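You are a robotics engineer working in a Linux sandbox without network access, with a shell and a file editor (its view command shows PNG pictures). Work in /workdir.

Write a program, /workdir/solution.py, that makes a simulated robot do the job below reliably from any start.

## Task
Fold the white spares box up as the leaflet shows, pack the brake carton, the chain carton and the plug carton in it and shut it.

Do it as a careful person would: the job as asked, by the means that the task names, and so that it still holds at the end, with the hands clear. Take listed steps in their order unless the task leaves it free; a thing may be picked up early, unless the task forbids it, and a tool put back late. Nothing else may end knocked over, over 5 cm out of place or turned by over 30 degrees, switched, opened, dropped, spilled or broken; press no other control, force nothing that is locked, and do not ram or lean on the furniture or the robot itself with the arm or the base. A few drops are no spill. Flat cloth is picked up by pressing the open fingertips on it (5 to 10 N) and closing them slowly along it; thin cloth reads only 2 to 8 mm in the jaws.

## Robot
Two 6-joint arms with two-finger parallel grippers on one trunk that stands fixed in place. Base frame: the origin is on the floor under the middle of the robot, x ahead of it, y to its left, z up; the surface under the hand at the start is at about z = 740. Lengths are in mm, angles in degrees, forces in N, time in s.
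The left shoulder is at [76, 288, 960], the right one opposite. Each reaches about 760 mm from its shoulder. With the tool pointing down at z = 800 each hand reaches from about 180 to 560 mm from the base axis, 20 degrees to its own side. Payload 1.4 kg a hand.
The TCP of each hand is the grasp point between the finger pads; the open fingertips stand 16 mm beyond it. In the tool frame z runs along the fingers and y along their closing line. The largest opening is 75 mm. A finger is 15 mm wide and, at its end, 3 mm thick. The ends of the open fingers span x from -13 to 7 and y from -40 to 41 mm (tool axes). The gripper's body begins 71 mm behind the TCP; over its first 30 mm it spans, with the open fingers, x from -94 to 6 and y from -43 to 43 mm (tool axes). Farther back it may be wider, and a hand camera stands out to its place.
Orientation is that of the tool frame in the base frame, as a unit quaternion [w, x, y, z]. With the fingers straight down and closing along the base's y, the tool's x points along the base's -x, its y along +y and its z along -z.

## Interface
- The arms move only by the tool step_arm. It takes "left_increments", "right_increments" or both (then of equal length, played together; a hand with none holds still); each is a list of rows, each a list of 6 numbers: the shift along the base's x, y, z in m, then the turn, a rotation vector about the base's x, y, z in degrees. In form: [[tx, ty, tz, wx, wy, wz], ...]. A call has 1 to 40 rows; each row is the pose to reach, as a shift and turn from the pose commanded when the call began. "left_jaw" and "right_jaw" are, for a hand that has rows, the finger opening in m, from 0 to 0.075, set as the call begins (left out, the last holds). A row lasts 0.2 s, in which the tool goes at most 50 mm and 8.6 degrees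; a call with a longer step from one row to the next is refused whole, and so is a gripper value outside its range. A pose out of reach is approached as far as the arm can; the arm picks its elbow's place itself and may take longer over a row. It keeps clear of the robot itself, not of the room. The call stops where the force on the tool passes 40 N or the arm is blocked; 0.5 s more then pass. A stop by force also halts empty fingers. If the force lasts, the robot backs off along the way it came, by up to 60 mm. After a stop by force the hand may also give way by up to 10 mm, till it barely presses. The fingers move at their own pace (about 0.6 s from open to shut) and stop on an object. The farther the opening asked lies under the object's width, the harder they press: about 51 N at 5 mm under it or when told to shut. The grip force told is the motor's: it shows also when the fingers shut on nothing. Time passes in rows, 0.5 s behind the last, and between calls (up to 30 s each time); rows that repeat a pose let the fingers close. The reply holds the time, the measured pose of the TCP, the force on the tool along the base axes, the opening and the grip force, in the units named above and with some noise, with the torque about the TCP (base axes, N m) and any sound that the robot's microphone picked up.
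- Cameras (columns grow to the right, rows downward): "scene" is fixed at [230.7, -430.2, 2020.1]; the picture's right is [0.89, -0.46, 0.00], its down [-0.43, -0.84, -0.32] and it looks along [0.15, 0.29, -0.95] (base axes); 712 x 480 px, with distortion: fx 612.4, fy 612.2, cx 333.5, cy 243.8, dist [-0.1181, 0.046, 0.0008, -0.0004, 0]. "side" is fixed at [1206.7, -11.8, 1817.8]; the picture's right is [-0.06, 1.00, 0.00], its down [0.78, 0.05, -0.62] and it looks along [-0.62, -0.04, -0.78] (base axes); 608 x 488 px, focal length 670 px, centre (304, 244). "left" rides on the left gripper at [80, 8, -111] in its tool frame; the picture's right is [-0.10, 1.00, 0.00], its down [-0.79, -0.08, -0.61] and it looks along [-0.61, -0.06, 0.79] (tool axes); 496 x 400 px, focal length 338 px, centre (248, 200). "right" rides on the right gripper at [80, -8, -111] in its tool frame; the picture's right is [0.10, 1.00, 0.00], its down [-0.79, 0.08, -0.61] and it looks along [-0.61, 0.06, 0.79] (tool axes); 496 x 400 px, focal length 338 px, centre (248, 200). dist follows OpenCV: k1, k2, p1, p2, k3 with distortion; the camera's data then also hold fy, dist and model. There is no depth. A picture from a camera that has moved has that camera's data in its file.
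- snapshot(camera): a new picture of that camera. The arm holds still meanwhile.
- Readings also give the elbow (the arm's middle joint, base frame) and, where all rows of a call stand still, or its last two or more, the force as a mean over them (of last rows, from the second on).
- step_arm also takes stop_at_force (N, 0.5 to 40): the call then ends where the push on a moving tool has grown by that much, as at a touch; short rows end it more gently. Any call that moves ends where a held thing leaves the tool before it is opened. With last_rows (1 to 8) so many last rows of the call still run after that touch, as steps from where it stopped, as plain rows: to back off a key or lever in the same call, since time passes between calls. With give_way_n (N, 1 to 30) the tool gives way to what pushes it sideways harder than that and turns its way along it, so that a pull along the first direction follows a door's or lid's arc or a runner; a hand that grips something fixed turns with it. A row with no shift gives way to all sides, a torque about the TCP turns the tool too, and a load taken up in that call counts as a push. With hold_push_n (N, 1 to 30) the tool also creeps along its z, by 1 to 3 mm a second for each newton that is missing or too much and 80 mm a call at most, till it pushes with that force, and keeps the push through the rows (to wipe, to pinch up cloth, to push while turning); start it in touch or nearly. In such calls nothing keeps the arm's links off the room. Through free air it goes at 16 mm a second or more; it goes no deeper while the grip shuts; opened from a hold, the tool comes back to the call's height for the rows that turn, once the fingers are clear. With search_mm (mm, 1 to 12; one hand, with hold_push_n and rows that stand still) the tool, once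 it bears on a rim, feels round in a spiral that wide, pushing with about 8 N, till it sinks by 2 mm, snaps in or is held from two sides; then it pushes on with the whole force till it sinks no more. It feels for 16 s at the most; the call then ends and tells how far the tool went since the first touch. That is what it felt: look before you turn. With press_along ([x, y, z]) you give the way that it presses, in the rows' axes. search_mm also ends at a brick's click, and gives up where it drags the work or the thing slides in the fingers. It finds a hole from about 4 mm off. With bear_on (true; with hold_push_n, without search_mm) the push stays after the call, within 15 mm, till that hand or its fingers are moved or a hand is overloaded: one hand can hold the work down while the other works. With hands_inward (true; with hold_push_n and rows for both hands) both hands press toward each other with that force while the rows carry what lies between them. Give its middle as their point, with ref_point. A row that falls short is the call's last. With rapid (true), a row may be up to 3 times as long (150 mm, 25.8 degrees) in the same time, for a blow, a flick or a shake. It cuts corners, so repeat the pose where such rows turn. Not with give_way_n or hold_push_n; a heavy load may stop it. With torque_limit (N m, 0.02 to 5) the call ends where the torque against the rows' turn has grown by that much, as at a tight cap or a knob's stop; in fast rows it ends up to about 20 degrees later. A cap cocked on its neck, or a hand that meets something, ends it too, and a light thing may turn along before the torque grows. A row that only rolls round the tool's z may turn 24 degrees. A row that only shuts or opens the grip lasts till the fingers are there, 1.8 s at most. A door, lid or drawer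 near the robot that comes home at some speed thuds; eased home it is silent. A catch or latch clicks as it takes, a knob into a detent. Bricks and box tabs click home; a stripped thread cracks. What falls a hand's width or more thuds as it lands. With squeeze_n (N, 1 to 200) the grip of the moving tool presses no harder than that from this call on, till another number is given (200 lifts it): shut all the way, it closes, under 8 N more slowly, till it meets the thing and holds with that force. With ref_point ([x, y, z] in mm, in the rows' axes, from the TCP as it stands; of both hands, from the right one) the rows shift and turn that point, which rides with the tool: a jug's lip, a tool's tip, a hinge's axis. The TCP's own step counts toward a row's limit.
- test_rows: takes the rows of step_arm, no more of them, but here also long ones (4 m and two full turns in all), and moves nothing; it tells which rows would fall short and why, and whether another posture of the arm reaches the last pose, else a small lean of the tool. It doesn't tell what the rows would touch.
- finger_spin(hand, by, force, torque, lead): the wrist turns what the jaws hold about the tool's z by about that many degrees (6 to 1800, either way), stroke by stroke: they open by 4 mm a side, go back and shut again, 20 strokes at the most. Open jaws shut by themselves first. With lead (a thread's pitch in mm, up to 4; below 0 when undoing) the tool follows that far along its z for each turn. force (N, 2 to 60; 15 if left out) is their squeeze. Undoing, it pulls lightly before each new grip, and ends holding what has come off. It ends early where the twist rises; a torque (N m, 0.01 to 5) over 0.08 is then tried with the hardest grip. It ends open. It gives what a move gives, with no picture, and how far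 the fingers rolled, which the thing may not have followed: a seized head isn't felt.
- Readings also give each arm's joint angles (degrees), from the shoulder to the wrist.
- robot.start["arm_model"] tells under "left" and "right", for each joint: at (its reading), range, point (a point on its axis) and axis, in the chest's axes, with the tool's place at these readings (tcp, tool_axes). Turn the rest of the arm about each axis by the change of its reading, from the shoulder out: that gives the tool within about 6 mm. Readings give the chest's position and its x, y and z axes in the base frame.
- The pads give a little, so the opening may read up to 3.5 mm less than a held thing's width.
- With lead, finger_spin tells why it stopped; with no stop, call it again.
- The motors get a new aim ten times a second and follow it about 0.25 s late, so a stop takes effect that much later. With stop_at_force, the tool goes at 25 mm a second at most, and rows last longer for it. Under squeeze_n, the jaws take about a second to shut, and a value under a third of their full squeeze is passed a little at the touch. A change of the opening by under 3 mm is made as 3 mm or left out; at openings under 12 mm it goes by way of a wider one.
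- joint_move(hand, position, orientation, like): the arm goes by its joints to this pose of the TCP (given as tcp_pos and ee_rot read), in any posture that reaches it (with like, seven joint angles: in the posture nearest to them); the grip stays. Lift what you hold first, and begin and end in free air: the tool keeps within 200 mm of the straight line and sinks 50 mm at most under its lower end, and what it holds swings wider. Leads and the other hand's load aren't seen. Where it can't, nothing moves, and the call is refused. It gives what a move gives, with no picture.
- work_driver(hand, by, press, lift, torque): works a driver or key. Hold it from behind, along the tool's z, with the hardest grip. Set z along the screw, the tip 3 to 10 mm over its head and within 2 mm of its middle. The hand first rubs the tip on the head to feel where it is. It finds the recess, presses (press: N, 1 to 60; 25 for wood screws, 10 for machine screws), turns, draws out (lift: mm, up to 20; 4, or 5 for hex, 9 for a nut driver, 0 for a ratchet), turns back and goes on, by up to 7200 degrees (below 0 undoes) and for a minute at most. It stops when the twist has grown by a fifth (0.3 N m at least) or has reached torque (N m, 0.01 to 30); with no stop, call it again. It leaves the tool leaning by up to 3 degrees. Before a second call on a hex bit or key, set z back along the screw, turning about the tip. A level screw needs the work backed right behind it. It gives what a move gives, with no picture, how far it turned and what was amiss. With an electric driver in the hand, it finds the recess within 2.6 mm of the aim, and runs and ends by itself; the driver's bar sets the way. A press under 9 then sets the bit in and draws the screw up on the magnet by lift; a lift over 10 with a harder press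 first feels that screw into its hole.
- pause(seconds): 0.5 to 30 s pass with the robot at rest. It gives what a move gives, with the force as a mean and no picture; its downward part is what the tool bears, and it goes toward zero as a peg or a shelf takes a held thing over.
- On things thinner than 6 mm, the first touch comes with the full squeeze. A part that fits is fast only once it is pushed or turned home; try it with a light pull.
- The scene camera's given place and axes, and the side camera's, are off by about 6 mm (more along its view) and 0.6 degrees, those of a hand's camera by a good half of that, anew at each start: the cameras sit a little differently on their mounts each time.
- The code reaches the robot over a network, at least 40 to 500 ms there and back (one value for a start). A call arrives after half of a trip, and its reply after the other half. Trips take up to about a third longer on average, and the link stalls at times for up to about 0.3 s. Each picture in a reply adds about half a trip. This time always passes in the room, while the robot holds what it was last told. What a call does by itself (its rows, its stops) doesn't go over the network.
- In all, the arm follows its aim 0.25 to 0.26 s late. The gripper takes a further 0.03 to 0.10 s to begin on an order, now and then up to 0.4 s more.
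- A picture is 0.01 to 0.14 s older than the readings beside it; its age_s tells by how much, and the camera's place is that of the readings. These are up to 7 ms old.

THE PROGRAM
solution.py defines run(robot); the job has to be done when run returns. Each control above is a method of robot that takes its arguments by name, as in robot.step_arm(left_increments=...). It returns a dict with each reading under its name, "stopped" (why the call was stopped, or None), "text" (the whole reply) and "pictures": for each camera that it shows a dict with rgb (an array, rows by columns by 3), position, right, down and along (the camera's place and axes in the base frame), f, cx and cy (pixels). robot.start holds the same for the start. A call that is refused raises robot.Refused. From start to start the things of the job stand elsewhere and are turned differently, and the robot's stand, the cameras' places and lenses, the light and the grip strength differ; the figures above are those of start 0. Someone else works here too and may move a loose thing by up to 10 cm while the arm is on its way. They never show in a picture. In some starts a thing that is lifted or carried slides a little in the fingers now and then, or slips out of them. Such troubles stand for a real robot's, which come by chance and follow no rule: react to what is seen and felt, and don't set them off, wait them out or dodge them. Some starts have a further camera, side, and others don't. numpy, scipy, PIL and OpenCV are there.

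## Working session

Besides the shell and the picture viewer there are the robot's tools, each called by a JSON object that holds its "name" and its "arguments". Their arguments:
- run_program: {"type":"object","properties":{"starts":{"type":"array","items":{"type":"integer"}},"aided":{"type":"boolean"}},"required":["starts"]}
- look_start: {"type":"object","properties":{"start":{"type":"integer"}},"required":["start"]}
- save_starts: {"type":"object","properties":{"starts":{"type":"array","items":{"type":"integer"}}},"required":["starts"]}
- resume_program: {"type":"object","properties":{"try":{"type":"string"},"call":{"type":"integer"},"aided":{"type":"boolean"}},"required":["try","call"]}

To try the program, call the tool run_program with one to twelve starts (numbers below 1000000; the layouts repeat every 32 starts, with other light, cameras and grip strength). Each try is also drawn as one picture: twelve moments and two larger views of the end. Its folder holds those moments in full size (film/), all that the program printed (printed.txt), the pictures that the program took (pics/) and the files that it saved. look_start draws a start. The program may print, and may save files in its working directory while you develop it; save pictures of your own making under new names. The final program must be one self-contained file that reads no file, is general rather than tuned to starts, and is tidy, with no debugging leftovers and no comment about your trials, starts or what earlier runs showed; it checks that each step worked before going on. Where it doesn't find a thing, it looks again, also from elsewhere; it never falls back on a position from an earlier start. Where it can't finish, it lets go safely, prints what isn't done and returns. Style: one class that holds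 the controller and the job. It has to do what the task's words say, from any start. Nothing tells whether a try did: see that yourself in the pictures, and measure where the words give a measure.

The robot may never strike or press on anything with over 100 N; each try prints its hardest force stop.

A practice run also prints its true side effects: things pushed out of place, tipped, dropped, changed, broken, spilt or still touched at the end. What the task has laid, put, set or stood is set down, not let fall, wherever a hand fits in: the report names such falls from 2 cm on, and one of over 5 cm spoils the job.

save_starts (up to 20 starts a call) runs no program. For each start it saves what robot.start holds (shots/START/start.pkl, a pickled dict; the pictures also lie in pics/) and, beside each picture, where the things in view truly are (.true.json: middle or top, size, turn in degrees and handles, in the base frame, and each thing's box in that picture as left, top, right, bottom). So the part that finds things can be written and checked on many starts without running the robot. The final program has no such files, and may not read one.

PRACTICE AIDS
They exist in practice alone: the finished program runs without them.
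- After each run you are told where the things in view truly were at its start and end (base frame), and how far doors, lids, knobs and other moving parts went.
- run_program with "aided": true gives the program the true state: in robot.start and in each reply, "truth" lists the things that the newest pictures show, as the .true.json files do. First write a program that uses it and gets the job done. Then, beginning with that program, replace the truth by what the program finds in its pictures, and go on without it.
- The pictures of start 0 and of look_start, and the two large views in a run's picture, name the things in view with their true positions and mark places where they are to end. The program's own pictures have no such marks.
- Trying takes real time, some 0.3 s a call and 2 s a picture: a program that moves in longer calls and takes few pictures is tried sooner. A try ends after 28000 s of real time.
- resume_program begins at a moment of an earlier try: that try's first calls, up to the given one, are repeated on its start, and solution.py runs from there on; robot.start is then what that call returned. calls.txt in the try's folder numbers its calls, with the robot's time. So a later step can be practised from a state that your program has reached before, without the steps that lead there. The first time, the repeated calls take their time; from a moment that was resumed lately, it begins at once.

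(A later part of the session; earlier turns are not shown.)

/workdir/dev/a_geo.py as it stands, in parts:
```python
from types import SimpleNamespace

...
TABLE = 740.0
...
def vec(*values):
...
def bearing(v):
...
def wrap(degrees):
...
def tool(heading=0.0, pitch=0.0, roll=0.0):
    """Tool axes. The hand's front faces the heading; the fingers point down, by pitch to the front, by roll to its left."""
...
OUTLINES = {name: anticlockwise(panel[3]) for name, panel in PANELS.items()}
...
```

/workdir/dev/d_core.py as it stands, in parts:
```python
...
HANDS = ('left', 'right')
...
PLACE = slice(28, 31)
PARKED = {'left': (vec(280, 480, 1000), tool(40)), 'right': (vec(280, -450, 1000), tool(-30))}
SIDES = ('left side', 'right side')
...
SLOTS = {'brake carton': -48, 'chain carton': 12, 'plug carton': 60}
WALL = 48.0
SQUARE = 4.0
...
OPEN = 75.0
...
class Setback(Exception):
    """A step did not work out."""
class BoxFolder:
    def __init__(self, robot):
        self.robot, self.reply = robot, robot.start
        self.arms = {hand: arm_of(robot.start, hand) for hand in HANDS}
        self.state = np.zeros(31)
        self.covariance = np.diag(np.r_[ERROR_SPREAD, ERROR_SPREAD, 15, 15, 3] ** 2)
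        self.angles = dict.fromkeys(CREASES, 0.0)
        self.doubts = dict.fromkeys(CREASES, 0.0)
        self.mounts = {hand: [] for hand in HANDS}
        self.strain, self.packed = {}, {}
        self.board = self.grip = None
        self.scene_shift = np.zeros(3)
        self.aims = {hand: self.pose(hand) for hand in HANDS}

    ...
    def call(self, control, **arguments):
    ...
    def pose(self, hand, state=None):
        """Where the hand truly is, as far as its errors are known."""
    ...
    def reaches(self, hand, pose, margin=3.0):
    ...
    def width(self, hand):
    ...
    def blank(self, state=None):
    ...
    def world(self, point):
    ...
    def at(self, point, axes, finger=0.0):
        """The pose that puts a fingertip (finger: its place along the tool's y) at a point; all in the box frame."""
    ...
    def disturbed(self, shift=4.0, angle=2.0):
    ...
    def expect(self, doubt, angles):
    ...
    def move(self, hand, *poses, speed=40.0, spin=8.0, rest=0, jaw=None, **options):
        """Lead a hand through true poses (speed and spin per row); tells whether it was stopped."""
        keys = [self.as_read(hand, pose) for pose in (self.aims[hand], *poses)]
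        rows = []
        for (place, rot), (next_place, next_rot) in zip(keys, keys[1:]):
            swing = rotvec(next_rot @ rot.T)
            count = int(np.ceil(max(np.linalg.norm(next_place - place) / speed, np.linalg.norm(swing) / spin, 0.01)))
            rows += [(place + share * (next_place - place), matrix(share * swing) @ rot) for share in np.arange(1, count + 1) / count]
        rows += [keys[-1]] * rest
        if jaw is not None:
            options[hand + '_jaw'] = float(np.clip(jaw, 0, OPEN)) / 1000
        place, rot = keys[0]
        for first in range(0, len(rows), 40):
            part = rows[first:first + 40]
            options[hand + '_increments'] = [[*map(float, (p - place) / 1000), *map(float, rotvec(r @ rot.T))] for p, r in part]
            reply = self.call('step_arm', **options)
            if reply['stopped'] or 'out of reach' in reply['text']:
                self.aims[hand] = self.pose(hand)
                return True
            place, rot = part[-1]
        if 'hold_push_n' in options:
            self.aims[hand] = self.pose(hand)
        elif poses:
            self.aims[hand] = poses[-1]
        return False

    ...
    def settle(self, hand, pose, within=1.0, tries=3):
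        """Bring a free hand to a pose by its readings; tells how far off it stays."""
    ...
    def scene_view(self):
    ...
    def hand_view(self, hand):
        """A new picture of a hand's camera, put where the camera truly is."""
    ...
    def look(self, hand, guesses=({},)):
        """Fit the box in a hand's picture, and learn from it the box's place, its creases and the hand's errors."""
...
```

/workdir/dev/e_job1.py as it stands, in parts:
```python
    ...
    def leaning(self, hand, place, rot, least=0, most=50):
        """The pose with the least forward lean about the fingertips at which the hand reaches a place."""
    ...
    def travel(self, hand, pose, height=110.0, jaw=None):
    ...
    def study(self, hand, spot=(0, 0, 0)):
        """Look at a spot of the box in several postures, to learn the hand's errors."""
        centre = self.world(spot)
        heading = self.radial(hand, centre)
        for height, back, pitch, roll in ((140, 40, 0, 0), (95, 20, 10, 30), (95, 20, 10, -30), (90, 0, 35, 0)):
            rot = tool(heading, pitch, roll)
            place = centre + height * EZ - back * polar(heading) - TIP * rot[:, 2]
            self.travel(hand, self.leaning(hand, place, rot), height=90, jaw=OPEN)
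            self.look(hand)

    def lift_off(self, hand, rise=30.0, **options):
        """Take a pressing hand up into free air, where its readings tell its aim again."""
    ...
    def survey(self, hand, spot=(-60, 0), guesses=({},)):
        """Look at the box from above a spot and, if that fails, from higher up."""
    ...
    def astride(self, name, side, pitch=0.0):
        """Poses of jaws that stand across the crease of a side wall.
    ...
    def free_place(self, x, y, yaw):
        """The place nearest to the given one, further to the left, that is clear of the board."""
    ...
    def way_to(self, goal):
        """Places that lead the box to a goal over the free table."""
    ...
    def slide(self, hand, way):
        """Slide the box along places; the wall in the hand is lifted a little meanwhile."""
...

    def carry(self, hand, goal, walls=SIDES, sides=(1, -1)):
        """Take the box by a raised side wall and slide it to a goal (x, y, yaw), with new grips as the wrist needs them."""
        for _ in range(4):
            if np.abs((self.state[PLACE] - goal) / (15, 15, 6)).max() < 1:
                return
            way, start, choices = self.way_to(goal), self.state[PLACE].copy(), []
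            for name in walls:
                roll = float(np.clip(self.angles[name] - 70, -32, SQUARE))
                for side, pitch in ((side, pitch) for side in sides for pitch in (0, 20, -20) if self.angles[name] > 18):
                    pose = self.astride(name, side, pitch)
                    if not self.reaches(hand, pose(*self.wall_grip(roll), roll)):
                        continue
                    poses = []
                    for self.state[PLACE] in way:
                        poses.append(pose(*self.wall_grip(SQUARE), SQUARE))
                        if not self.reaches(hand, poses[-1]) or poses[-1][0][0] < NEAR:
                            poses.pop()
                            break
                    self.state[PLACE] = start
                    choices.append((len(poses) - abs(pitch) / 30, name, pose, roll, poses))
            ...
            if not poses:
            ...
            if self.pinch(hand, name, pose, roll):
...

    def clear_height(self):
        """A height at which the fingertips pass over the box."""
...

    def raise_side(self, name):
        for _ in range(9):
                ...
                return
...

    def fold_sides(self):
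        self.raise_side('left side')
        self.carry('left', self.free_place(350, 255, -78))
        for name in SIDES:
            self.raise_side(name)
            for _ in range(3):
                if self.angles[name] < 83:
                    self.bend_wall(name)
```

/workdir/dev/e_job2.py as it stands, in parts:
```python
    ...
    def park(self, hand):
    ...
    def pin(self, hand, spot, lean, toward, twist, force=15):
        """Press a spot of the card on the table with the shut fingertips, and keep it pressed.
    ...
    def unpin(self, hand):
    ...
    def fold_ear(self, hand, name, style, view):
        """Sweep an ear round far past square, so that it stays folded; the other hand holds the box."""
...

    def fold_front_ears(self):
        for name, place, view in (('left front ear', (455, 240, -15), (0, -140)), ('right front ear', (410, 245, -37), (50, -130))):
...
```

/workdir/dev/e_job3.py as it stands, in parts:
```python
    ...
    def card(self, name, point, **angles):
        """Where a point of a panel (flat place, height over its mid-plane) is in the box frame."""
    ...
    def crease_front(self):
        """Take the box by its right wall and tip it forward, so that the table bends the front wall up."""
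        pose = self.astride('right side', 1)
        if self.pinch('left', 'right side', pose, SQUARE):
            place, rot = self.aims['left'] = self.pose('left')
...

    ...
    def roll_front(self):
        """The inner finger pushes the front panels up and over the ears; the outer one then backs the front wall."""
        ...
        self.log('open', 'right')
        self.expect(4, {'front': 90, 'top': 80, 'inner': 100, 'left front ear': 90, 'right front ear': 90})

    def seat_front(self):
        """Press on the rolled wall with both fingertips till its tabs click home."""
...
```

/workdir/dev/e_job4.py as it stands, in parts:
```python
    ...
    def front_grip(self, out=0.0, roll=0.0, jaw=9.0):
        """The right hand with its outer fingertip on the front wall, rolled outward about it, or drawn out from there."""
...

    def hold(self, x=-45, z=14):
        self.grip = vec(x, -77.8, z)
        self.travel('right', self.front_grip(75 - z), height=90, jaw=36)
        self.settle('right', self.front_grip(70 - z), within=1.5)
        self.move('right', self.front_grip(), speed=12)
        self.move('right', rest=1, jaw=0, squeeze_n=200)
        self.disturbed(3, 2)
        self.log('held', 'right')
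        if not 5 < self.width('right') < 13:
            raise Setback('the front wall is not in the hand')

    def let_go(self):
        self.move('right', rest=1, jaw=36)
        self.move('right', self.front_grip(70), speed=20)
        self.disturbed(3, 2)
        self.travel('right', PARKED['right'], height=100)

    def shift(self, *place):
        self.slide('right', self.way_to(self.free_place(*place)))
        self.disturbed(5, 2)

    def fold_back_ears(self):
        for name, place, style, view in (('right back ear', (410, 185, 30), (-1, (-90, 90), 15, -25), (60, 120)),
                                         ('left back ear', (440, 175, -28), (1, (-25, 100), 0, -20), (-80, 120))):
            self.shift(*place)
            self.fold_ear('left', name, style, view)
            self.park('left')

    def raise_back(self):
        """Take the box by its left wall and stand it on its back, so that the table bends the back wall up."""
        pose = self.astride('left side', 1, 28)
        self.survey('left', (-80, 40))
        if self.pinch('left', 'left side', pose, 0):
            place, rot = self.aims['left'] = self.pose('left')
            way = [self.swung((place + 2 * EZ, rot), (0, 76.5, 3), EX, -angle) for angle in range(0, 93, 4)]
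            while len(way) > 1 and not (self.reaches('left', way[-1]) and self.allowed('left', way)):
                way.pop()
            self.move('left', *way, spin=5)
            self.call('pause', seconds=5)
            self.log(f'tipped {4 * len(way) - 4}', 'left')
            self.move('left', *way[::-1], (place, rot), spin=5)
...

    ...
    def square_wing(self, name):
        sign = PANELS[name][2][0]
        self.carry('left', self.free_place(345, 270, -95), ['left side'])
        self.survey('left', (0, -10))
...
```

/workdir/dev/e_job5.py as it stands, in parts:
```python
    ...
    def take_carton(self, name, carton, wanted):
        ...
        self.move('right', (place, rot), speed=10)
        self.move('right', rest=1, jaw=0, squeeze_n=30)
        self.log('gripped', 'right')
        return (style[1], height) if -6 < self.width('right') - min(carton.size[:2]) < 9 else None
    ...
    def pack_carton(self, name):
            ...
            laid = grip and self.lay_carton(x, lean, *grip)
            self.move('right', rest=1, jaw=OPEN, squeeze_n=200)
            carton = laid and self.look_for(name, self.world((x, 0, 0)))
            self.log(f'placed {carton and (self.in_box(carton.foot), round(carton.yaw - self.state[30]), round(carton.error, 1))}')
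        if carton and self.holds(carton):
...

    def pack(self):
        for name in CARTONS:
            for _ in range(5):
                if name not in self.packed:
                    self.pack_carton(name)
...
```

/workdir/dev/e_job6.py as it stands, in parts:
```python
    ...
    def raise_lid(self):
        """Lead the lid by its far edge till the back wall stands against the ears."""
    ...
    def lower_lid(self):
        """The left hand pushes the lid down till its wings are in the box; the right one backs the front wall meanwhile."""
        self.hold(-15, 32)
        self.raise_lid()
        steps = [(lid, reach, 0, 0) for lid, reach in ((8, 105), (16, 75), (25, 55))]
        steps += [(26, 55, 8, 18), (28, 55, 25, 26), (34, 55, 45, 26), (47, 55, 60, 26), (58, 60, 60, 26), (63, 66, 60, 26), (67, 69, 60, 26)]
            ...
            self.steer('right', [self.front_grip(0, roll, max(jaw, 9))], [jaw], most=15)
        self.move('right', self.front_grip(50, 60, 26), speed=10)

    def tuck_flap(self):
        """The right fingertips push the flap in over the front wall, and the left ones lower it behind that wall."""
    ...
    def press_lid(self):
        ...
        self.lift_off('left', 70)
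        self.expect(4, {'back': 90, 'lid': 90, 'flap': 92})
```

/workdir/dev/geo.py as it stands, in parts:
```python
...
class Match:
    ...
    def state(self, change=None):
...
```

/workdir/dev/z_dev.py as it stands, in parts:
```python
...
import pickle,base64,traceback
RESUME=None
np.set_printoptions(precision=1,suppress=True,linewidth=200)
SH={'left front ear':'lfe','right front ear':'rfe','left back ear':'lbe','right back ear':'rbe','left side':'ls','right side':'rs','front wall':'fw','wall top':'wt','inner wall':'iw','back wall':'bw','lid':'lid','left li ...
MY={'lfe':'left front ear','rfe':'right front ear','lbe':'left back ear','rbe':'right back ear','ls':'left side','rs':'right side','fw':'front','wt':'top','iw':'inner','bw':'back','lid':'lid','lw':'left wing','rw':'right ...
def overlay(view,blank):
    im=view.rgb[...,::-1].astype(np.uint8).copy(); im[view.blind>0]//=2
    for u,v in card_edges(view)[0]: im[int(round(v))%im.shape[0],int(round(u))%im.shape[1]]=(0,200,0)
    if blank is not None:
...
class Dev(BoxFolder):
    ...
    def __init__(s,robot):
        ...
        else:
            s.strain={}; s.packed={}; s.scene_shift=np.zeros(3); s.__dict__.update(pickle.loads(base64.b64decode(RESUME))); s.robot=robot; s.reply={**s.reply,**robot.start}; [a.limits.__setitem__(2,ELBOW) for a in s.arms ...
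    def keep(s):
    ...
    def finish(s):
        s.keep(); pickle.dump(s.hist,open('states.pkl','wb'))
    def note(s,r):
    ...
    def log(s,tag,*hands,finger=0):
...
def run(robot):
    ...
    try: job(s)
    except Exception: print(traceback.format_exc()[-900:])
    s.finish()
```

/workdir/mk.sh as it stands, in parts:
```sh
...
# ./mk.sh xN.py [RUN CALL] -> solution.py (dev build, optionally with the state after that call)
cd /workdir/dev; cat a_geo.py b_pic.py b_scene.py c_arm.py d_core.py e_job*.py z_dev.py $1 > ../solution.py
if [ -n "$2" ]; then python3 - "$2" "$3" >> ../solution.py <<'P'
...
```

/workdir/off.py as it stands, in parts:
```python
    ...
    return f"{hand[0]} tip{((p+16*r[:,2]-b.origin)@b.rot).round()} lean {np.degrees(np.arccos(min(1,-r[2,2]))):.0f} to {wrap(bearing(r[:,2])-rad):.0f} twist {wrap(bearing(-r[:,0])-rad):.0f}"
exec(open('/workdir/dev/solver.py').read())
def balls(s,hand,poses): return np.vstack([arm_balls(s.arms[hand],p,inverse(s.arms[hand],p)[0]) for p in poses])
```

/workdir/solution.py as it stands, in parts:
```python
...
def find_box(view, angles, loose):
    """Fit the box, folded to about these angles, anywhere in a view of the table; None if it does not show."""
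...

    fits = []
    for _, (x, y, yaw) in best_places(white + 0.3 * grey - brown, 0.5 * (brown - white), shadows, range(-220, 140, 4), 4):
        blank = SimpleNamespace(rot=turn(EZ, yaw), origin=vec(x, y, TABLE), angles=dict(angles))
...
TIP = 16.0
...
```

```bash
cd /workdir && cp -r dev dev_079 && cat > dev/e_job7.py <<'E'

    # ------------------------------------------------------------ the whole job

    def table_views(self):
        """Views of the table: from the scene camera and, for as long as more are needed, from the raised hands."""
        yield self.scene_view()
        for hand, y in (('left', 230), ('right', -200), ('left', 60), ('right', -40)):
            place = vec(300, y, TABLE + 280)
            self.travel(hand, self.leaning(hand, place, tool(0, -10)), height=self.clear_height(), jaw=OPEN)
            view = self.hand_view(hand)
            self.park(hand)
            yield view

    def locate(self, guess):
        """Find the box and the board anywhere on the table; the box may also be folded as guessed."""
        loose = {name: max(2 * doubt, 6) for name, doubt in self.doubts.items() if doubt}
        fits = (find_box(view, angles, loose) for view in self.table_views() for angles in (self.angles, guess))
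        fit = next(filter(None, fits), None)
        board = next(filter(None, map(find_board, self.table_views())), None)
        if fit is None or board is None:
            raise Setback(f'the {"box" if board else "board"} is not to be seen')
        self.board, self.state[PLACE] = board, (*fit.blank.origin[:2], wrap(bearing(fit.blank.rot[:, 0]) + 40) - 40)
        self.covariance[PLACE] = self.covariance[:, PLACE] = 0
        self.disturbed(15, 3)
        self.doubts.update(loose)
        self.log(f'located {self.state[PLACE]} {fit.share:.2f} board {board.centre} {board.yaw}')
        if self.mounts['left']:
            self.survey('left', guesses=({}, guess))
            return
        self.study('left')
        shift = self.blank().origin[:2] - fit.blank.origin[:2]
        if np.linalg.norm(shift) < 35:
            self.scene_shift[:2] += shift
            board.centre[:2] += shift

    def withdraw(self):
        """Set down what is carried, let go of the box and take both hands away."""
        for hand in HANDS:
            self.aims[hand] = place, rot = self.aims[hand] if hand in self.strain else self.pose(hand)
            with suppress(Setback):
                if hand == 'right' and self.laden and self.width(hand) > 12:
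                    self.move(hand, (vec(*place[:2], TABLE + TIP + 5), rot), speed=5, stop_at_force=12)
                self.move(hand, rest=1, jaw=self.width(hand) + 25, squeeze_n=200)
                self.lift_off(hand, max(10.0, TABLE + 90 - place[2]))
        self.grip, self.laden = None, False
        for hand in HANDS:
            with suppress(Setback):
                self.park(hand)

    def until(self, name, angle, action, *arguments, tries=3):
        """Repeat an action till a crease is seen to have reached an angle."""
        for _ in range(tries):
            if self.angles[name] < angle:
                action(*arguments)
        if self.angles[name] < angle:
            raise Setback(f'the {name} stays at {self.angles[name]:.0f} degrees')

    def work(self, first=0):
        steps = [(self.fold_sides, 'side walls up'), (self.fold_front_ears, 'front ears in'), (self.fold_front, 'front wall rolled in'),
                 (self.fold_back_ears, 'back ears in'), (self.fold_back, 'back wall up'), (self.fold_lid, 'wings and flap folded'),
                 (self.pack, 'cartons packed'), (self.shut, 'lid shut')][first:]
        lost, setbacks, before = self.board is None, 0, dict(self.angles)
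        while steps and setbacks < 5:
            try:
                if lost:
                    self.withdraw()
                    self.locate(before)
                lost, before = False, dict(self.angles)
                self.log(f'STEP {8 - len(steps)}')
                steps[0][0]()
                steps, setbacks = steps[1:], 0
            except (Setback, self.robot.Refused) as setback:
                print(f'Setback ({steps[0][1]}): {setback}')
                lost, setbacks = True, setbacks + 1
        self.withdraw()
        print('Not done: ' + ', '.join(words for _, words in steps) if steps else 'The box is folded, packed and shut.')
E
python3 - <<'E'
import re
def sub(f,a,b,n=1):
    p='/workdir/dev/'+f; t=open(p).read(); assert a in t,(f,a); open(p,'w').write(t.replace(a,b) if n==0 else t.replace(a,b,n))
def cut(f,a,b,new):
    p='/workdir/dev/'+f; t=open(p).read(); i=t.index(a); j=t.index(b,i) if b else len(t); open(p,'w').write(t[:i]+new+t[j:])
sub('a_geo.py','from types import','from contextlib import suppress\nfrom types import')
sub('d_core.py','self.board = self.grip = None','self.board, self.grip, self.laden = None, None, False')
sub('d_core.py',"""                self.aims[hand] = self.pose(hand)
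                return True
            place, rot = part[-1]""","""                self.aims[hand] = self.pose(hand)
                if any(words in (reply['stopped'] or '') for words in ('its limit', 'blocked')):
                    self.strain.pop(hand, None)
                    raise Setback(f'the {hand} arm met something')
                return True
            place, rot = part[-1]""")
# study / carry / sides
sub('e_job1.py',"""        for height, back, pitch, roll in ((140""","""        fits = []
        for height, back, pitch, roll in ((140""")
sub('e_job1.py',"""            self.look(hand)

    def lift_off""","""            fits.append(self.look(hand))
        if not fits[-1] and not fits[-2]:
            self.mounts[hand].clear()
            raise Setback('the box is lost from sight')

    def lift_off""")
cut('e_job1.py','    def carry(self','            way, start, choices','''    def carry(self, *place, walls=SIDES[:1], sides=(1, -1)):
        """The left hand takes the box by a raised side wall and slides it to a place, with new grips as the wrist needs them."""
        hand, goal = 'left', self.free_place(*place)
        if self.grip is not None:
            self.shift(*(place if place[2] > -30 else HANDOVER))
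            self.let_go()
        for _ in range(5):
            if np.abs((self.state[PLACE] - goal) / (15, 15, 6)).max() < 1:
                return
''')
cut('e_job1.py','    def raise_side',None,'''    def fold_sides(self):
        first = max(SIDES, key=lambda name: (self.angles[name] > 27, min(self.card_place(name)[0], 280), name == 'left side'))
        self.until(first, 27, self.prise_up, 'left', first, tries=9)
        for name in SIDES:
            if self.angles[name] < 83:
                self.carry(350, 255, -78, walls=SIDES)
            self.until(name, 27, self.prise_up, 'left', name, tries=9)
            self.until(name, 83, self.bend_wall, name)
''')
sub('e_job1.py','    def clear_height(self):','''    def card_place(self, name):
        """Where the middle of a panel is."""
        return self.world(self.card(name, (*OUTLINES[name].mean(0), 0)))

    def clear_height(self):''')
sub('d_core.py','WALL = 48.0','HANDOVER = (400, 170, -20)\nWALL = 48.0')
cut('e_job2.py','    def fold_front_ears',None,'''    def fold_front_ear(self, name, place, view):
        self.carry(*place)
        if not self.mounts['right']:
            self.park('left')
            self.study('right', (10, -125, 0))
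        self.pin('left', (0, 50), 15, -90, -30, 18)
        self.fold_ear('right', name, (-1, (-100, 95), 20, 0), view)
        self.park('right')
        self.lift_off('left', 35)
        self.disturbed(3, 1)
        self.survey('left', (-40, -60))

    def fold_front_ears(self):
        for name, place, view in (('left front ear', (455, 240, -15), (0, -140)), ('right front ear', (410, 245, -37), (50, -130))):
            self.until(name, 72, self.fold_front_ear, name, place, view)
''')
sub('e_job3.py',"        pose = self.astride('right side', 1)\n","        self.carry(410, 245, -37)\n        pose = self.astride('right side', 1)\n")
open('/workdir/dev/e_job3.py','a').write('''
    def lock_front(self):
        self.carry(380, 195, -40, sides=(1,))
        self.pin('left', (-30, 40), 20, -125, 0, 20)
        self.survey('right', (40, -150))
        self.roll_front()
        self.unpin('left')
        self.survey('right', (20, -130), SPRUNG)
        if self.angles['inner'] > 80:
            self.seat_front()
        self.park('right')
        self.disturbed(4, 2)
        self.survey('left', (-60, -60), SPRUNG)

    def fold_front(self):
        self.until('front', 12, self.crease_front)
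        self.until('inner', 85, self.lock_front, tries=1)
''')
sub('e_job3.py',"self.expect(4, {'front': 90, 'top': 80, 'inner': 100, 'left front ear': 90, 'right front ear': 90})","self.expect(6, {'front': 90, 'top': 80, 'inner': 100, 'left front ear': 90, 'right front ear': 90})")
sub('d_core.py','HANDOVER =',"SPRUNG = ({}, {'front': 55, 'top': 50, 'inner': 50}, {'front': 55, 'top': 45, 'inner': 10})\nHANDOVER =")
cut('e_job4.py','    def hold(self','    def raise_back','''    def hold(self, x=-45, z=14):
        if not (-35 < self.state[PLACE][2] < 15 and self.reaches('right', self.at(vec(x, -78, 90), tool(0, 20)), 8)):
            self.carry(*HANDOVER)
        self.park('left')
        self.grip = vec(x, -77.8, z)
        self.travel('right', self.front_grip(75 - z), height=90, jaw=36)
        self.settle('right', self.front_grip(70 - z), within=1.5)
        self.move('right', self.front_grip(), speed=12)
        self.move('right', rest=1, jaw=0, squeeze_n=200)
        self.disturbed(3, 2)
        self.log('held', 'right')
        if not 5 < self.width('right') < 13:
            raise Setback('the front wall is not in the hand')

    def let_go(self):
        self.move('right', rest=1, jaw=36)
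        self.move('right', self.front_grip(70), speed=20)
        self.grip = None
        self.disturbed(3, 2)
        self.travel('right', PARKED['right'], height=100)
        self.survey('left', (-80, 40))

    def shift(self, *place, grip=(-45, 14)):
        """The right hand slides the box to a place and goes on holding it."""
        if self.grip is None:
            self.hold(*grip)
        self.slide('right', self.way_to(self.free_place(*place)))
        self.disturbed(5, 2)
        if self.width('right') < 5:
            raise Setback('the front wall slipped from the hand')

    def fold_back_ear(self, name, place, style, view):
        self.shift(*place)
        self.fold_ear('left', name, style, view)
        self.park('left')

    def fold_back_ears(self):
        for name, *how in (('right back ear', (410, 185, 30), (-1, (-90, 90), 15, -25), (60, 120)),
                           ('left back ear', (440, 175, -28), (1, (-25, 100), 0, -20), (-80, 120))):
            self.until(name, 72, self.fold_back_ear, name, *how)

    def fold_back(self):
        self.until('back', 24, self.raise_back)

''')
sub('e_job4.py',"        pose = self.astride('left side', 1, 28)\n        self.survey('left', (-80, 40))\n","        self.carry(420, 170, -15)\n        pose = self.astride('left side', 1, 28)\n")
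sub('e_job4.py',"self.carry('left', self.free_place(345, 270, -95), ['left side'])","self.carry(345, 270, -95)")
open('/workdir/dev/e_job4.py','a').write('''
    def fold_lid(self):
        for name in ('right wing', 'left wing'):
            self.until(name, 45, self.crease_wing, name)
        for name in ('left wing', 'right wing'):
            self.until(name, 88, self.square_wing, name)
        self.until('flap', 45, self.crease_flap)
''')
sub('e_job5.py',"    def pack(self):\n","    def pack(self):\n        self.carry(380, 145, -20)\n        self.park('left')\n")
sub('e_job5.py',"        self.move('right', rest=1, jaw=0, squeeze_n=30)\n","        self.laden = True\n        self.move('right', rest=1, jaw=0, squeeze_n=30)\n")
sub('e_job5.py',"            self.move('right', rest=1, jaw=OPEN, squeeze_n=200)\n","            self.move('right', rest=1, jaw=OPEN, squeeze_n=200)\n            self.laden = False\n")
sub('e_job6.py',"        self.hold(-15, 32)\n        self.raise_lid()\n","        self.shift(400, 165, 8, grip=(-15, 32))\n        self.survey('left', (-60, 60))\n        self.raise_lid()\n")
sub('e_job6.py',"        self.move('right', self.front_grip(50, 60, 26), speed=10)\n","        self.move('right', self.front_grip(50, 60, 26), speed=10)\n        self.grip = None\n")
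cut('e_job6.py',"        self.expect(4, {'back': 90",None,'''
    def shut_lid(self):
        self.lower_lid()
        self.tuck_flap()
        self.park('right')
        self.press_lid()
        self.call('pause', seconds=3)
        self.expect(6, {'back': 88, 'lid': 92, 'flap': 90})
        self.disturbed(8, 3)
        self.survey('left', (-110, 0), ({}, {'back': 50, 'lid': 42, 'flap': 58}))

    def shut(self):
        self.until('lid', 84, self.shut_lid)
''')
sub('z_dev.py',"RESUME=None\n","""RESUME=None
import builtins
LOG=[]
def print(*a):
    t=' '.join(map(str,a)); LOG.append(t)
    if t.startswith(('Setback','Not done','The box','Traceback')): builtins.print(t[-600:])
""")
sub('z_dev.py',"        s.keep(); pickle.dump(s.hist","        open('log.txt','w').write('\\n'.join(LOG)+'\\n'); s.keep(); pickle.dump(s.hist")
sub('z_dev.py',"s.packed={};","s.packed={}; s.laden=False;")
sub('z_dev.py',"traceback.format_exc()[-900:]","'Traceback '+traceback.format_exc()[-580:]")
E
cat > dev/x1.py <<'E'
def job(s):
    s.work()
E
./mk.sh x1.py && python3 -m pyflakes solution.py 2>/dev/null | head
```

```text
(no output)
```

{"name": "run_program", "arguments": {"starts": [4,0,6], "aided": true}}

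```text
start 4: the program ran to its end; ended at 1158 s after 717 calls; force stops 0; side effects: none; picture: runs/080_start4/film.png
truly, at the start (base frame, mm): white spares box middle [410.0, 186.0, 741.0], turned -98.0 degrees; brake carton middle [234.0, -101.0, 762.0], turned -72.0 degrees; white spares box inside top [412.0, 186.0, 743.0], turned -98.0 degrees; chain carton middle [316.0, -80.0, 761.0], turned -82.0 degrees; plug carton middle [399.0, -60.0, 763.0], turned -73.0 degrees; spares board middle [311.0, -82.0, 746.0], turned -76.0 degrees; white spares box front wall middle [310.0, 201.0, 741.0], turned to -0.0 degrees (shut 90.0, open 0.0); white spares box right front ear middle [291.0, 82.0, 741.0], turned to -0.0 degrees (shut 90.0, open 0.0); white spares box wall top middle [283.0, 205.0, 741.0], turned to -0.0 degrees (shut 90.0, open 0.0); white spares box inner wall middle [257.0, 208.0, 741.0], turned to -0.0 degrees (shut 90.0, open 0.0); white spares box right side middle [393.0, 67.0, 741.0], turned to 0.0 degrees (shut 90.0, open 0.0); white spares box left front ear middle [326.0, 320.0, 741.0], turned to -0.0 degrees (shut 90.0, open 0.0); white spares box left side middle [427.0, 305.0, 741.0], turned to 0.0 degrees (shut 90.0, open 0.0); white spares box back wall middle [510.0, 171.0, 741.0], turned to -0.0 degrees (shut 90.0, open 0.0); white spares box right back ear middle [492.0, 52.0, 741.0], turned to 0.0 degrees (shut 90.0, open 0.0); white spares box left back ear middle [527.0, 291.0, 741.0], turned to 0.0 degrees (shut 90.0, open 0.0)
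truly, at the end (base frame, mm): white spares box middle [400.0, 152.0, 741.0], turned 8.0 degrees; brake carton middle [357.0, 150.0, 753.0], turned -86.0 degrees; white spares box inside top [400.0, 154.0, 743.0], turned 8.0 degrees; chain carton middle [415.0, 161.0, 752.0], turned -82.0 degrees; white spares box left back ear middle [322.0, 215.0, 765.0], turned to 89.5 degrees (shut 90.0, open 0.0); white spares box back wall middle [389.0, 229.0, 766.0], turned to 87.5 degrees (shut 90.0, open 0.0); white spares box right back ear middle [459.0, 235.0, 766.0], turned to 89.4 degrees (shut 90.0, open 0.0); white spares box lid middle [399.0, 159.0, 787.0], turned to 94.5 degrees (shut 90.0, open 0.0); white spares box left lid wing middle [309.0, 143.0, 769.0], turned to 92.1 degrees (shut 90.0, open 0.0); white spares box left side middle [305.0, 138.0, 766.0], turned to 91.5 degrees (shut 90.0, open 0.0); white spares box right lid wing middle [490.0, 170.0, 769.0], turned to 93.3 degrees (shut 90.0, open 0.0); white spares box right side middle [496.0, 166.0, 766.0], turned to 89.6 degrees (shut 90.0, open 0.0); orange t-shirt middle [603.0, -252.0, 775.0], its own corners (two of the hem, then the upper outer ends) [[598.0, -333.0, 742.0], [580.0, -257.0, 741.0], [701.0, -236.0, 741.0], [530.0, -313.0, 743.0]], the middle of its top edge [656.0, -160.0, 742.0], 17% lying open
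truly, parts that move: white spares box front wall turns from 90 (shut) to 0 (open) degrees: -0 at the start, -0 to 90.6 on the way, 89.5 at the end; white spares box right front ear turns from 90 (shut) to 0 (open) degrees: -0 at the start, -43.3 to 141.8 on the way, 89.6 at the end; white spares box wall top turns from 90 (shut) to 0 (open) degrees: -0 at the start, -0 to 98.5 on the way, 81.5 at the end; white spares box inner wall turns from 90 (shut) to 0 (open) degrees: -0 at the start, -0 to 110.2 on the way, 97.5 at the end; white spares box right side turns from 90 (shut) to 0 (open) degrees: 0 at the start, 0 to 151.9 on the way, 89.6 at the end; white spares box left front ear turns from 90 (shut) to 0 (open) degrees: -0 at the start, -41.2 to 149.7 on the way, 89.6 at the end; white spares box left side turns from 90 (shut) to 0 (open) degrees: 0 at the start, 0 to 151.4 on the way, 91.5 at the end; white spares box back wall turns from 90 (shut) to 0 (open) degrees: -0 at the start, -1.4 to 90.5 on the way, 87.5 at the end
Setback (front wall rolled in): the inner stays at 49 degrees
The box is folded, packed and shut.

start 0: the program ran to its end; ended at 136 s after 86 calls; force stops 0; side effects: none; picture: runs/080_start0/film.png
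truly, at the start (base frame, mm): white spares box middle [360.0, 78.0, 741.0], turned -78.0 degrees; brake carton middle [439.0, -321.0, 762.0], turned 18.0 degrees; white spares box inside top [362.0, 79.0, 743.0], turned -78.0 degrees; chain carton middle [419.0, -238.0, 761.0], turned 8.0 degrees; plug carton middle [398.0, -156.0, 763.0], turned 17.0 degrees; white spares box front wall middle [262.0, 58.0, 741.0], turned to -0.0 degrees (shut 90.0, open 0.0); spares board middle [420.0, -243.0, 746.0], turned 14.0 degrees; white spares box wall top middle [235.0, 52.0, 741.0], turned to -0.0 degrees (shut 90.0, open 0.0); white spares box inner wall middle [208.0, 47.0, 741.0], turned to 0.0 degrees (shut 90.0, open 0.0); white spares box left side middle [335.0, 196.0, 741.0], turned to 0.0 degrees (shut 90.0, open 0.0); white spares box right side middle [385.0, -40.0, 741.0], turned to 0.0 degrees (shut 90.0, open 0.0); white spares box left front ear middle [235.0, 175.0, 741.0], turned to -0.0 degrees (shut 90.0, open 0.0); white spares box right front ear middle [285.0, -61.0, 741.0], turned to -0.0 degrees (shut 90.0, open 0.0); white spares box back wall middle [459.0, 99.0, 741.0], turned to -0.0 degrees (shut 90.0, open 0.0); white spares box left back ear middle [434.0, 217.0, 741.0], turned to 0.0 degrees (shut 90.0, open 0.0); white spares box right back ear middle [483.0, -19.0, 741.0], turned to 0.0 degrees (shut 90.0, open 0.0)
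truly, at the end (base frame, mm): white spares box middle [360.0, 78.0, 741.0], turned -78.0 degrees; brake carton middle [439.0, -321.0, 762.0], turned 18.0 degrees; white spares box inside top [362.0, 79.0, 743.0], turned -78.0 degrees; chain carton middle [419.0, -238.0, 761.0], turned 8.0 degrees; plug carton middle [398.0, -156.0, 763.0], turned 17.0 degrees; spares board middle [420.0, -243.0, 746.0], turned 14.0 degrees; white spares box left side middle [335.0, 196.0, 741.0], turned to 0.0 degrees (shut 90.0, open 0.0); white spares box left back ear middle [434.0, 217.0, 741.0], turned to 0.0 degrees (shut 90.0, open 0.0); white spares box left front ear middle [235.0, 175.0, 741.0], turned to -0.0 degrees (shut 90.0, open 0.0); white spares box left lid wing middle [533.0, 227.0, 741.0], turned to 0.0 degrees (shut 90.0, open 0.0); orange t-shirt middle [653.0, -402.0, 775.0], its own corners (two of the hem, then the upper outer ends) [[648.0, -483.0, 742.0], [630.0, -407.0, 741.0], [751.0, -386.0, 741.0], [580.0, -463.0, 743.0]], the middle of its top edge [706.0, -311.0, 742.0], 17% lying open
truly, parts that move: white spares box front wall turns from 90 (shut) to 0 (open) degrees: -0 at the start, -0 to -0 on the way, -0 at the end; white spares box wall top turns from 90 (shut) to 0 (open) degrees: -0 at the start, -0 to -0 on the way, -0 at the end; white spares box inner wall turns from 90 (shut) to 0 (open) degrees: 0 at the start, 0 to 0 on the way, 0 at the end; white spares box left side turns from 90 (shut) to 0 (open) degrees: 0 at the start, 0 to 0 on the way, 0 at the end; white spares box right side turns from 90 (shut) to 0 (open) degrees: 0 at the start, 0 to 0 on the way, 0 at the end; white spares box left front ear turns from 90 (shut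) to 0 (open) degrees: -0 at the start, -0 to -0 on the way, -0 at the end; white spares box right front ear turns from 90 (shut) to 0 (open) degrees: -0 at the start, -0 to -0 on the way, -0 at the end; white spares box back wall turns from 90 (shut) to 0 (open) degrees: -0 at the start, -0 to -0 on the way, -0 at the end
Setback (side walls up): the box is lost from sight
Setback (side walls up): the box is lost from sight
Setback (side walls up): the box is lost from sight
Setback (side walls up): the box is lost from sight
Setback (side walls up): the box is lost from sight
Not done: side walls up, front ears in, front wall rolled in, back ears in, back wall up, wings and flap folded, cartons packed, lid shut

start 6: the program ran to its end; ended at 199 s after 116 calls; force stops 0; side effects: none; picture: runs/080_start6/film.png
truly, at the start (base frame, mm): white spares box middle [421.0, 162.0, 741.0], turned -1.0 degrees; brake carton middle [388.0, -184.0, 762.0], turned -77.0 degrees; white spares box inside top [421.0, 164.0, 743.0], turned -1.0 degrees; chain carton middle [472.0, -171.0, 761.0], turned -87.0 degrees; plug carton middle [556.0, -158.0, 763.0], turned -78.0 degrees; white spares box left front ear middle [299.0, 61.0, 741.0], turned to -0.0 degrees (shut 90.0, open 0.0); white spares box left side middle [300.0, 164.0, 741.0], turned to 0.0 degrees (shut 90.0, open 0.0); white spares box front wall middle [419.0, 61.0, 741.0], turned to -0.0 degrees (shut 90.0, open 0.0); white spares box left back ear middle [301.0, 264.0, 741.0], turned to 0.0 degrees (shut 90.0, open 0.0); white spares box wall top middle [419.0, 34.0, 741.0], turned to -0.0 degrees (shut 90.0, open 0.0); white spares box inner wall middle [419.0, 7.0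, 741.0], turned to -0.0 degrees (shut 90.0, open 0.0); white spares box back wall middle [422.0, 263.0, 741.0], turned to -0.0 degrees (shut 90.0, open 0.0); white spares box left lid wing middle [313.0, 363.0, 741.0], turned to 0.0 degrees (shut 90.0, open 0.0); white spares box right front ear middle [540.0, 58.0, 741.0], turned to -0.0 degrees (shut 90.0, open 0.0); white spares box right side middle [541.0, 161.0, 741.0], turned to 0.0 degrees (shut 90.0, open 0.0); white spares box lid middle [423.0, 358.0, 741.0], turned to 0.0 degrees (shut 90.0, open 0.0)
truly, at the end (base frame, mm): white spares box middle [406.0, 197.0, 741.0], turned -24.0 degrees; brake carton middle [388.0, -184.0, 762.0], turned -77.0 degrees; white spares box inside top [407.0, 198.0, 743.0], turned -24.0 degrees; chain carton middle [472.0, -171.0, 761.0], turned -87.0 degrees; plug carton middle [556.0, -158.0, 763.0], turned -78.0 degrees; white spares box left lid wing middle [387.0, 424.0, 742.0], turned to 0.1 degrees (shut 90.0, open 0.0); white spares box left back ear middle [345.0, 334.0, 760.0], turned to 0.1 degrees (shut 90.0, open 0.0); white spares box left side middle [304.0, 242.0, 760.0], turned to 50.6 degrees (shut 90.0, open 0.0); white spares box lid middle [487.0, 376.0, 742.0], turned to -0.0 degrees (shut 90.0, open 0.0); white spares box lid flap middle [524.0, 459.0, 741.0], turned to -0.0 degrees (shut 90.0, open 0.0); white spares box back wall middle [448.0, 289.0, 742.0], turned to 0.0 degrees (shut 90.0, open 0.0); spares board middle [467.0, -172.0, 746.0], turned -81.0 degrees; white spares box left front ear middle [263.0, 149.0, 760.0], turned to -0.0 degrees (shut 90.0, open 0.0); white spares box right lid wing middle [588.0, 334.0, 742.0], turned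 to 0.7 degrees (shut 90.0, open 0.0); orange t-shirt middle [653.0, -352.0, 775.0], its own corners (two of the hem, then the upper outer ends) [[648.0, -433.0, 742.0], [630.0, -357.0, 741.0], [751.0, -336.0, 741.0], [580.0, -413.0, 743.0]], the middle of its top edge [706.0, -261.0, 742.0], 17% lying open
truly, parts that move: white spares box left front ear turns from 90 (shut) to 0 (open) degrees: -0 at the start, -0 to -0 on the way, -0 at the end; white spares box left side turns from 90 (shut) to 0 (open) degrees: 0 at the start, 0 to 91.6 on the way, 50.6 at the end; white spares box front wall turns from 90 (shut) to 0 (open) degrees: -0 at the start, -0 to 0.2 on the way, 0.2 at the end; white spares box left back ear turns from 90 (shut) to 0 (open) degrees: 0 at the start, 0 to 0.1 on the way, 0.1 at the end; white spares box wall top turns from 90 (shut) to 0 (open) degrees: -0 at the start, -0 to -0 on the way, -0 at the end; white spares box inner wall turns from 90 (shut) to 0 (open) degrees: -0 at the start, -0 to -0 on the way, -0 at the end; white spares box back wall turns from 90 (shut) to 0 (open) degrees: -0 at the start, -0 to 1.1 on the way, 0 at the end; white spares box left lid wing turns from 90 (shut) to 0 (open) degrees: 0 at the start, 0 to 0.1 on the way, 0.1 at the end
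Setback (side walls up): the box cannot be moved to where both hands reach it
Setback (side walls up): the box cannot be moved to where both hands reach it
Setback (side walls up): the box cannot be moved to where both hands reach it
Setback (side walls up): the box cannot be moved to where both hands reach it
Setback (side walls up): the box cannot be moved to where both hands reach it
Not done: side walls up, front ears in, front wall rolled in, back ears in, back wall up, wings and flap folded, cartons packed, lid shut
```

```bash
cd /workdir && head -12 runs/080_start0/log.txt | cut -c1-170; echo; head -24 runs/080_start6/log.txt | cut -c1-170; cat looks.py; ls runs/080_start0/look* | head -5
```

```text
[10 #8] located [369.5  77.8 -78.5] 0.89 board [ 428. -244.  740.] 12.0:  box(360, 78, -78, 0)
   #10 look l 124/0.83 moved[-6.2  7.4 -0. ] 
   #12 look l 103/0.90 moved[-0.8  0.  -0.1] 
   #14 look l FAILED (np.int64(32), np.float64(0.52))
   #16 look l FAILED (np.int64(18), np.float64(0.67))
Setback (side walls up): the box is lost from sight
[35 #24] located [369.5  77.8 -78.5] 0.89 board [ 428. -244.  740.] 12.0: 
   #26 look l 132/0.84 moved[-7.2  7.4 -0.3] 
   #28 look l 96/0.90 moved[ 0.2 -0.2 -0. ] 
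   #30 look l FAILED (np.int64(33), np.float64(0.52))
   #32 look l FAILED (np.int64(17), np.float64(0.68))
Setback (side walls up): the box is lost from sight

[10 #8] located [415.9 169.8  -0.6] 0.97 board [ 464. -164.  740.] 99.0:  box(421, 162, -1, 0)
   #10 look l 149/0.94 moved[  0.3 -14.6   0.5] 
   #12 look l FAILED (np.int64(26), np.float64(0.55))
   #14 look l 75/0.88 moved[ 0.6 -0.2 -0.4] 
   #16 look l 46/0.70 moved[-0.1 -0.6 -0.2] 
[25 #16] STEP 0: 
   #18 look l 84/1.00 moved[-0.1 -0.3  0.2] 
   #20 stopped in row 5 (left hand): touch
[42 #23] squeeze: l tip[-121.9    2.7   -0.1] F[-4 -4 25] w46 
[49 #25] roll 36: l tip[-121.2    8.     4.7] F[ 5 -3 22] w10 ls=5 box(404, 169, 0, 0)
   #28 look l 103/0.98 moved[-11.3   5.6   1.4] ls=5±3(5)
   #30 look l 84/1.00 moved[ 0.  -0.2 -0. ] 
   #35 stopped in row 6 (left hand): touch
[70 #38] squeeze: l tip[-120.7    1.3   -0.6] F[-5 -2 23] w47 ls=7 box(409, 168, 1, 0)
[76 #40] roll 36: l tip[-116.6    3.3   15.9] F[ 3 -4 23] w44 ls=50 box(409, 169, 1, 0)
   #43 look l 105/1.00 moved[-0.2  2.5  0.9] ls=23±3(24)
   #45 look l 85/1.00 moved[-0.4 -0.3 -0.1] 
   #50 stopped in row 6 (left hand): touch
[98 #53] squeeze: l tip[-117.8    1.3   -0.4] F[-4 -1 22] w43 ls=24 box(409, 170, 1, 0)
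[104 #55] roll 36: l tip[-113.6    3.5   14.8] F[ 5 -5 23] w40 ls=69
   #58 look l 104/0.91 moved[-0.7  1.   0.1] 
   #59 left hand SHORT: row 6 (row 6: the arm would meet the robot's body; short by 8.0 mm and 4.0 degrees)
[114 #62] pinched: l tip[-112.7   -0.1   19.1] F[1 0 5] w2 ls=54 box(407, 170, 0, 0)
[122 #66] carried [386.  193.5 -24.9]: l tip[-91.3   1.7  28.1] F[-1  0  3] w2 ls=91 box(395, 200, -25, 1)
import sys,glob,cv2,numpy as np
d=sorted(glob.glob('/workdir/runs/'+(sys.argv[1] if sys.argv[1]!='last' else '')+'*'))[-1]; sc=float(sys.argv[3]) if len(sys.argv)>3 else .6
ims=[]
for n in sys.argv[2].split(','):
    f=glob.glob(f'{d}/look{int(n):03d}.png') or glob.glob(f'{d}/pics/*{int(n):03d}*.png')
    im=cv2.resize(cv2.resize(cv2.imread(f[0]),(496,400)),None,fx=sc,fy=sc,interpolation=cv2.INTER_AREA);cv2.putText(im,n,(3,16),0,0.55,(0,255,255),2);ims.append(im)
c=min(len(ims),4)
while len(ims)%c: ims.append(0*ims[0])
cv2.imwrite('/tmp/a.png',np.vstack([np.hstack(ims[i:i+c]) for i in range(0,len(ims),c)]))
runs/080_start0/look010.png
runs/080_start0/look012.png
runs/080_start0/look014.png
runs/080_start0/look016.png
runs/080_start0/look026.png
```

```bash
cd /workdir && python3 looks.py 080_start0 10,12,14,16 0.7; sed -n 25,30p runs/080_start6/log.txt | cut -c1-170; grep -n -A32 "STEP 2" runs/080_start4/log.txt | cut -c1-150 | tail -26
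```

```text
[126 #69] let go: ls=51 box(406, 197, -24, 0)
   #70 look l 70/0.96 moved[14.9 -3.9  0.8] ls=51±3(51)
Setback (side walls up): the box cannot be moved to where both hands reach it
[138 #78] located [402.7 188.9 -24. ] 0.97 board [ 464. -180.  740.] 99.0: 
   #80 look l 93/0.96 moved[0.2 1.  0.3] 
[144 #80] STEP 0: rbe=1
123-   #314 look r 43/0.80 moved[-2.7 -1.4 -0.4] lbe=-16±3(-20) ls=85±3(92) wt=51±12(78) iw=38±13(101)
124-   #317 heard: click, click
125-[505 #317] steer: r tip[30.9 -3.4 64.3] F[ 0  2 10] w49 fw=90 wt=83 iw=96
126-[506 #318] steer: r tip[30.6 -7.1 65.8] F[ 0  3 11] w49 fw=89
127-[507 #319] steer: r tip[30.  -7.1 65.7] F[ 2  4 10] w49 
128-[508 #320] steer: r tip[30.  -7.1 65.7] F[ 0  4 10] w49 
129-[509 #321] steer: r tip[30.7 -7.1 65.7] F[-1  0 12] w49 
130-[510 #322] steer: r tip[31.1 -7.2 65.9] F[0 3 9] w49 
131-[512 #323] steer: r tip[ 31.4 -74.1  73.8] F[ 0  3 -2] w50 wt=84 iw=95 box(375, 181, -41, 0)
132-[514 #324] steer: r tip[ 29.7 -53.7  75.1] F[ 0 -5  2] w50 
133-[515 #325] steer: r tip[ 29.8 -47.4  60.7] F[ 1 -8  3] w50 
134-[516 #326] steer: r tip[ 28.7 -44.4  47.8] F[ 1 -8  2] w50 
135-[517 #327] steer: r tip[ 29.2 -46.3  35.5] F[  0 -11   3] w42  box(376, 181, -41, 0)
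136-[518 #328] steer: r tip[ 29.3 -52.1  26.8] F[  0 -11   3] w34  box(376, 182, -41, 0)
137-[520 #329] steer: r tip[ 29.5 -53.3  17.4] F[  0 -13   2] w32 fw=90
138-[521 #330] steer: r tip[ 29.4 -50.4  11.4] F[  0 -10   3] w35 
139-[522 #331] steer: r tip[ 29.7 -54.7   3.4] F[ 1 -7  0] w30 
140-[523 #332] shut: r tip[ 31.5 -76.2   4.2] F[ 1 -8  2] w9 iw=96 box(378, 183, -39, 0)
141-[530 #338] open: r tip[ 30.3 -59.8  97.2] F[ 0  4 -2] w24 fw=89 iw=96 box(379, 184, -39, 0)
142-   #342 look r 52/0.63 moved[-3.8 -3.7 -0.8] lbe=-16±3(-20) iw=100±6(96)
143-[545 #347] steer: r tip[-35.3 -70.9  62.6] F[0 1 1] w70 
144-[546 #348] steer: r tip[-35.1 -69.7  57.8] F[ 0 -2  1] w70 
145-[547 #349] steer: r tip[-35.5 -70.1  53.3] F[-1  4  1] w70 
146-[548 #350] steer: r tip[-34.8 -70.9  50.6] F[-1  8  6] w70 
147-   #355 look l 131/0.74 moved[-1.  -1.9 -0.2] lfe=87±3(90) lbe=-16±3(-20) iw=100±6(95)
148-[558 #355] STEP 3: 
```

View /tmp/a.png

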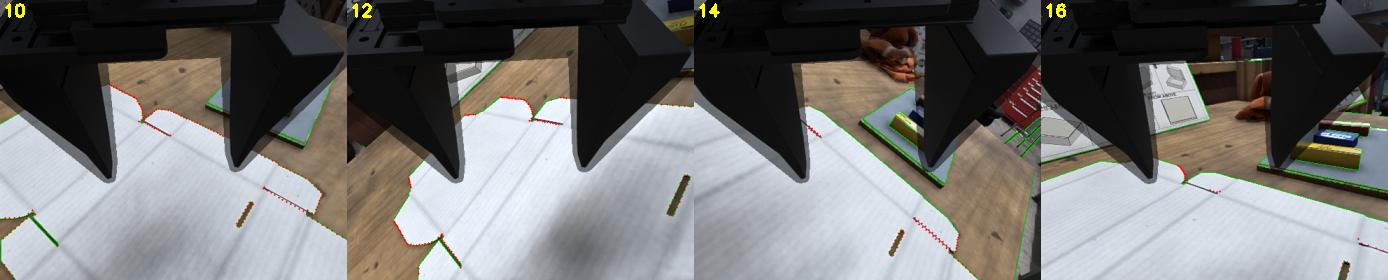

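```bash
cd /workdir && sed -n 92,122p runs/080_start4/log.txt | grep -v steer | cut -c1-150; python3 looks.py 080_start4 $(grep -A40 "STEP 2" runs/080_start4/log.txt | grep -A12 "open: " | head -12| grep look | sed -E 's/ *#([0-9]+).*/\1/' | head -3| paste -sd,),355 0.7
```

```text
   #265 stopped in row 2 (right hand): the held thing left the tool; the commanded pose is now the measured one
[430 #269] shut: r tip[ 29.2 -72.6  10. ] F[-1 -9  4] w8 wt=70 iw=110
[437 #275] open: r tip[ 32.9 -76.2  99.3] F[0 9 1] w24 fw=90 wt=77 iw=102
   #279 look r 64/0.82 moved[-0.8  2.5  0.5] ls=85±3(90) wt=49±5(77) iw=49±5(102)
   #282 look l 95/0.66 moved[-3.  -6.  -0.4] ls=86±3(90) wt=49±5(77) iw=49±5(102)
Setback (front wall rolled in): the inner stays at 49 degrees
[462 #290] located [386.4 212.1 -38.1] 0.90 board [316. -72. 740.] 105.0: 
   #292 look l FAILED (np.int64(117), np.float64(0.59))
   #294 look l 145/0.87 moved[-2.7 -2.  -1.3] ls=89±3(90) wt=51±12(77) iw=49±16(102)
[470 #294] STEP 2: 
[478 #299] pinched: l tip[-98.5   0.3  25.7] F[ 0 -1  3] w2 ls=92 box(383, 204, -38, 0)
[482 #303] carried [380. 195. -40.]: l tip[-96.6  -0.2  28.2] F[-1  0  3] w2 wt=78 iw=101 box(381, 188, -39, 1)
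[485 #306] let go:  box(381, 187, -39, 0)
   #307 look l 82/0.75 moved[ 5.  -1.1  1.6] lbe=-16±3(-20) ls=85±3(92) wt=51±12(78) iw=49±16(101)
   #311 stopped in row 5 (left hand): touch
[495 #312] pinned: l tip[-29.8  40.5   2.4] F[-2 -1 19] w0 
```

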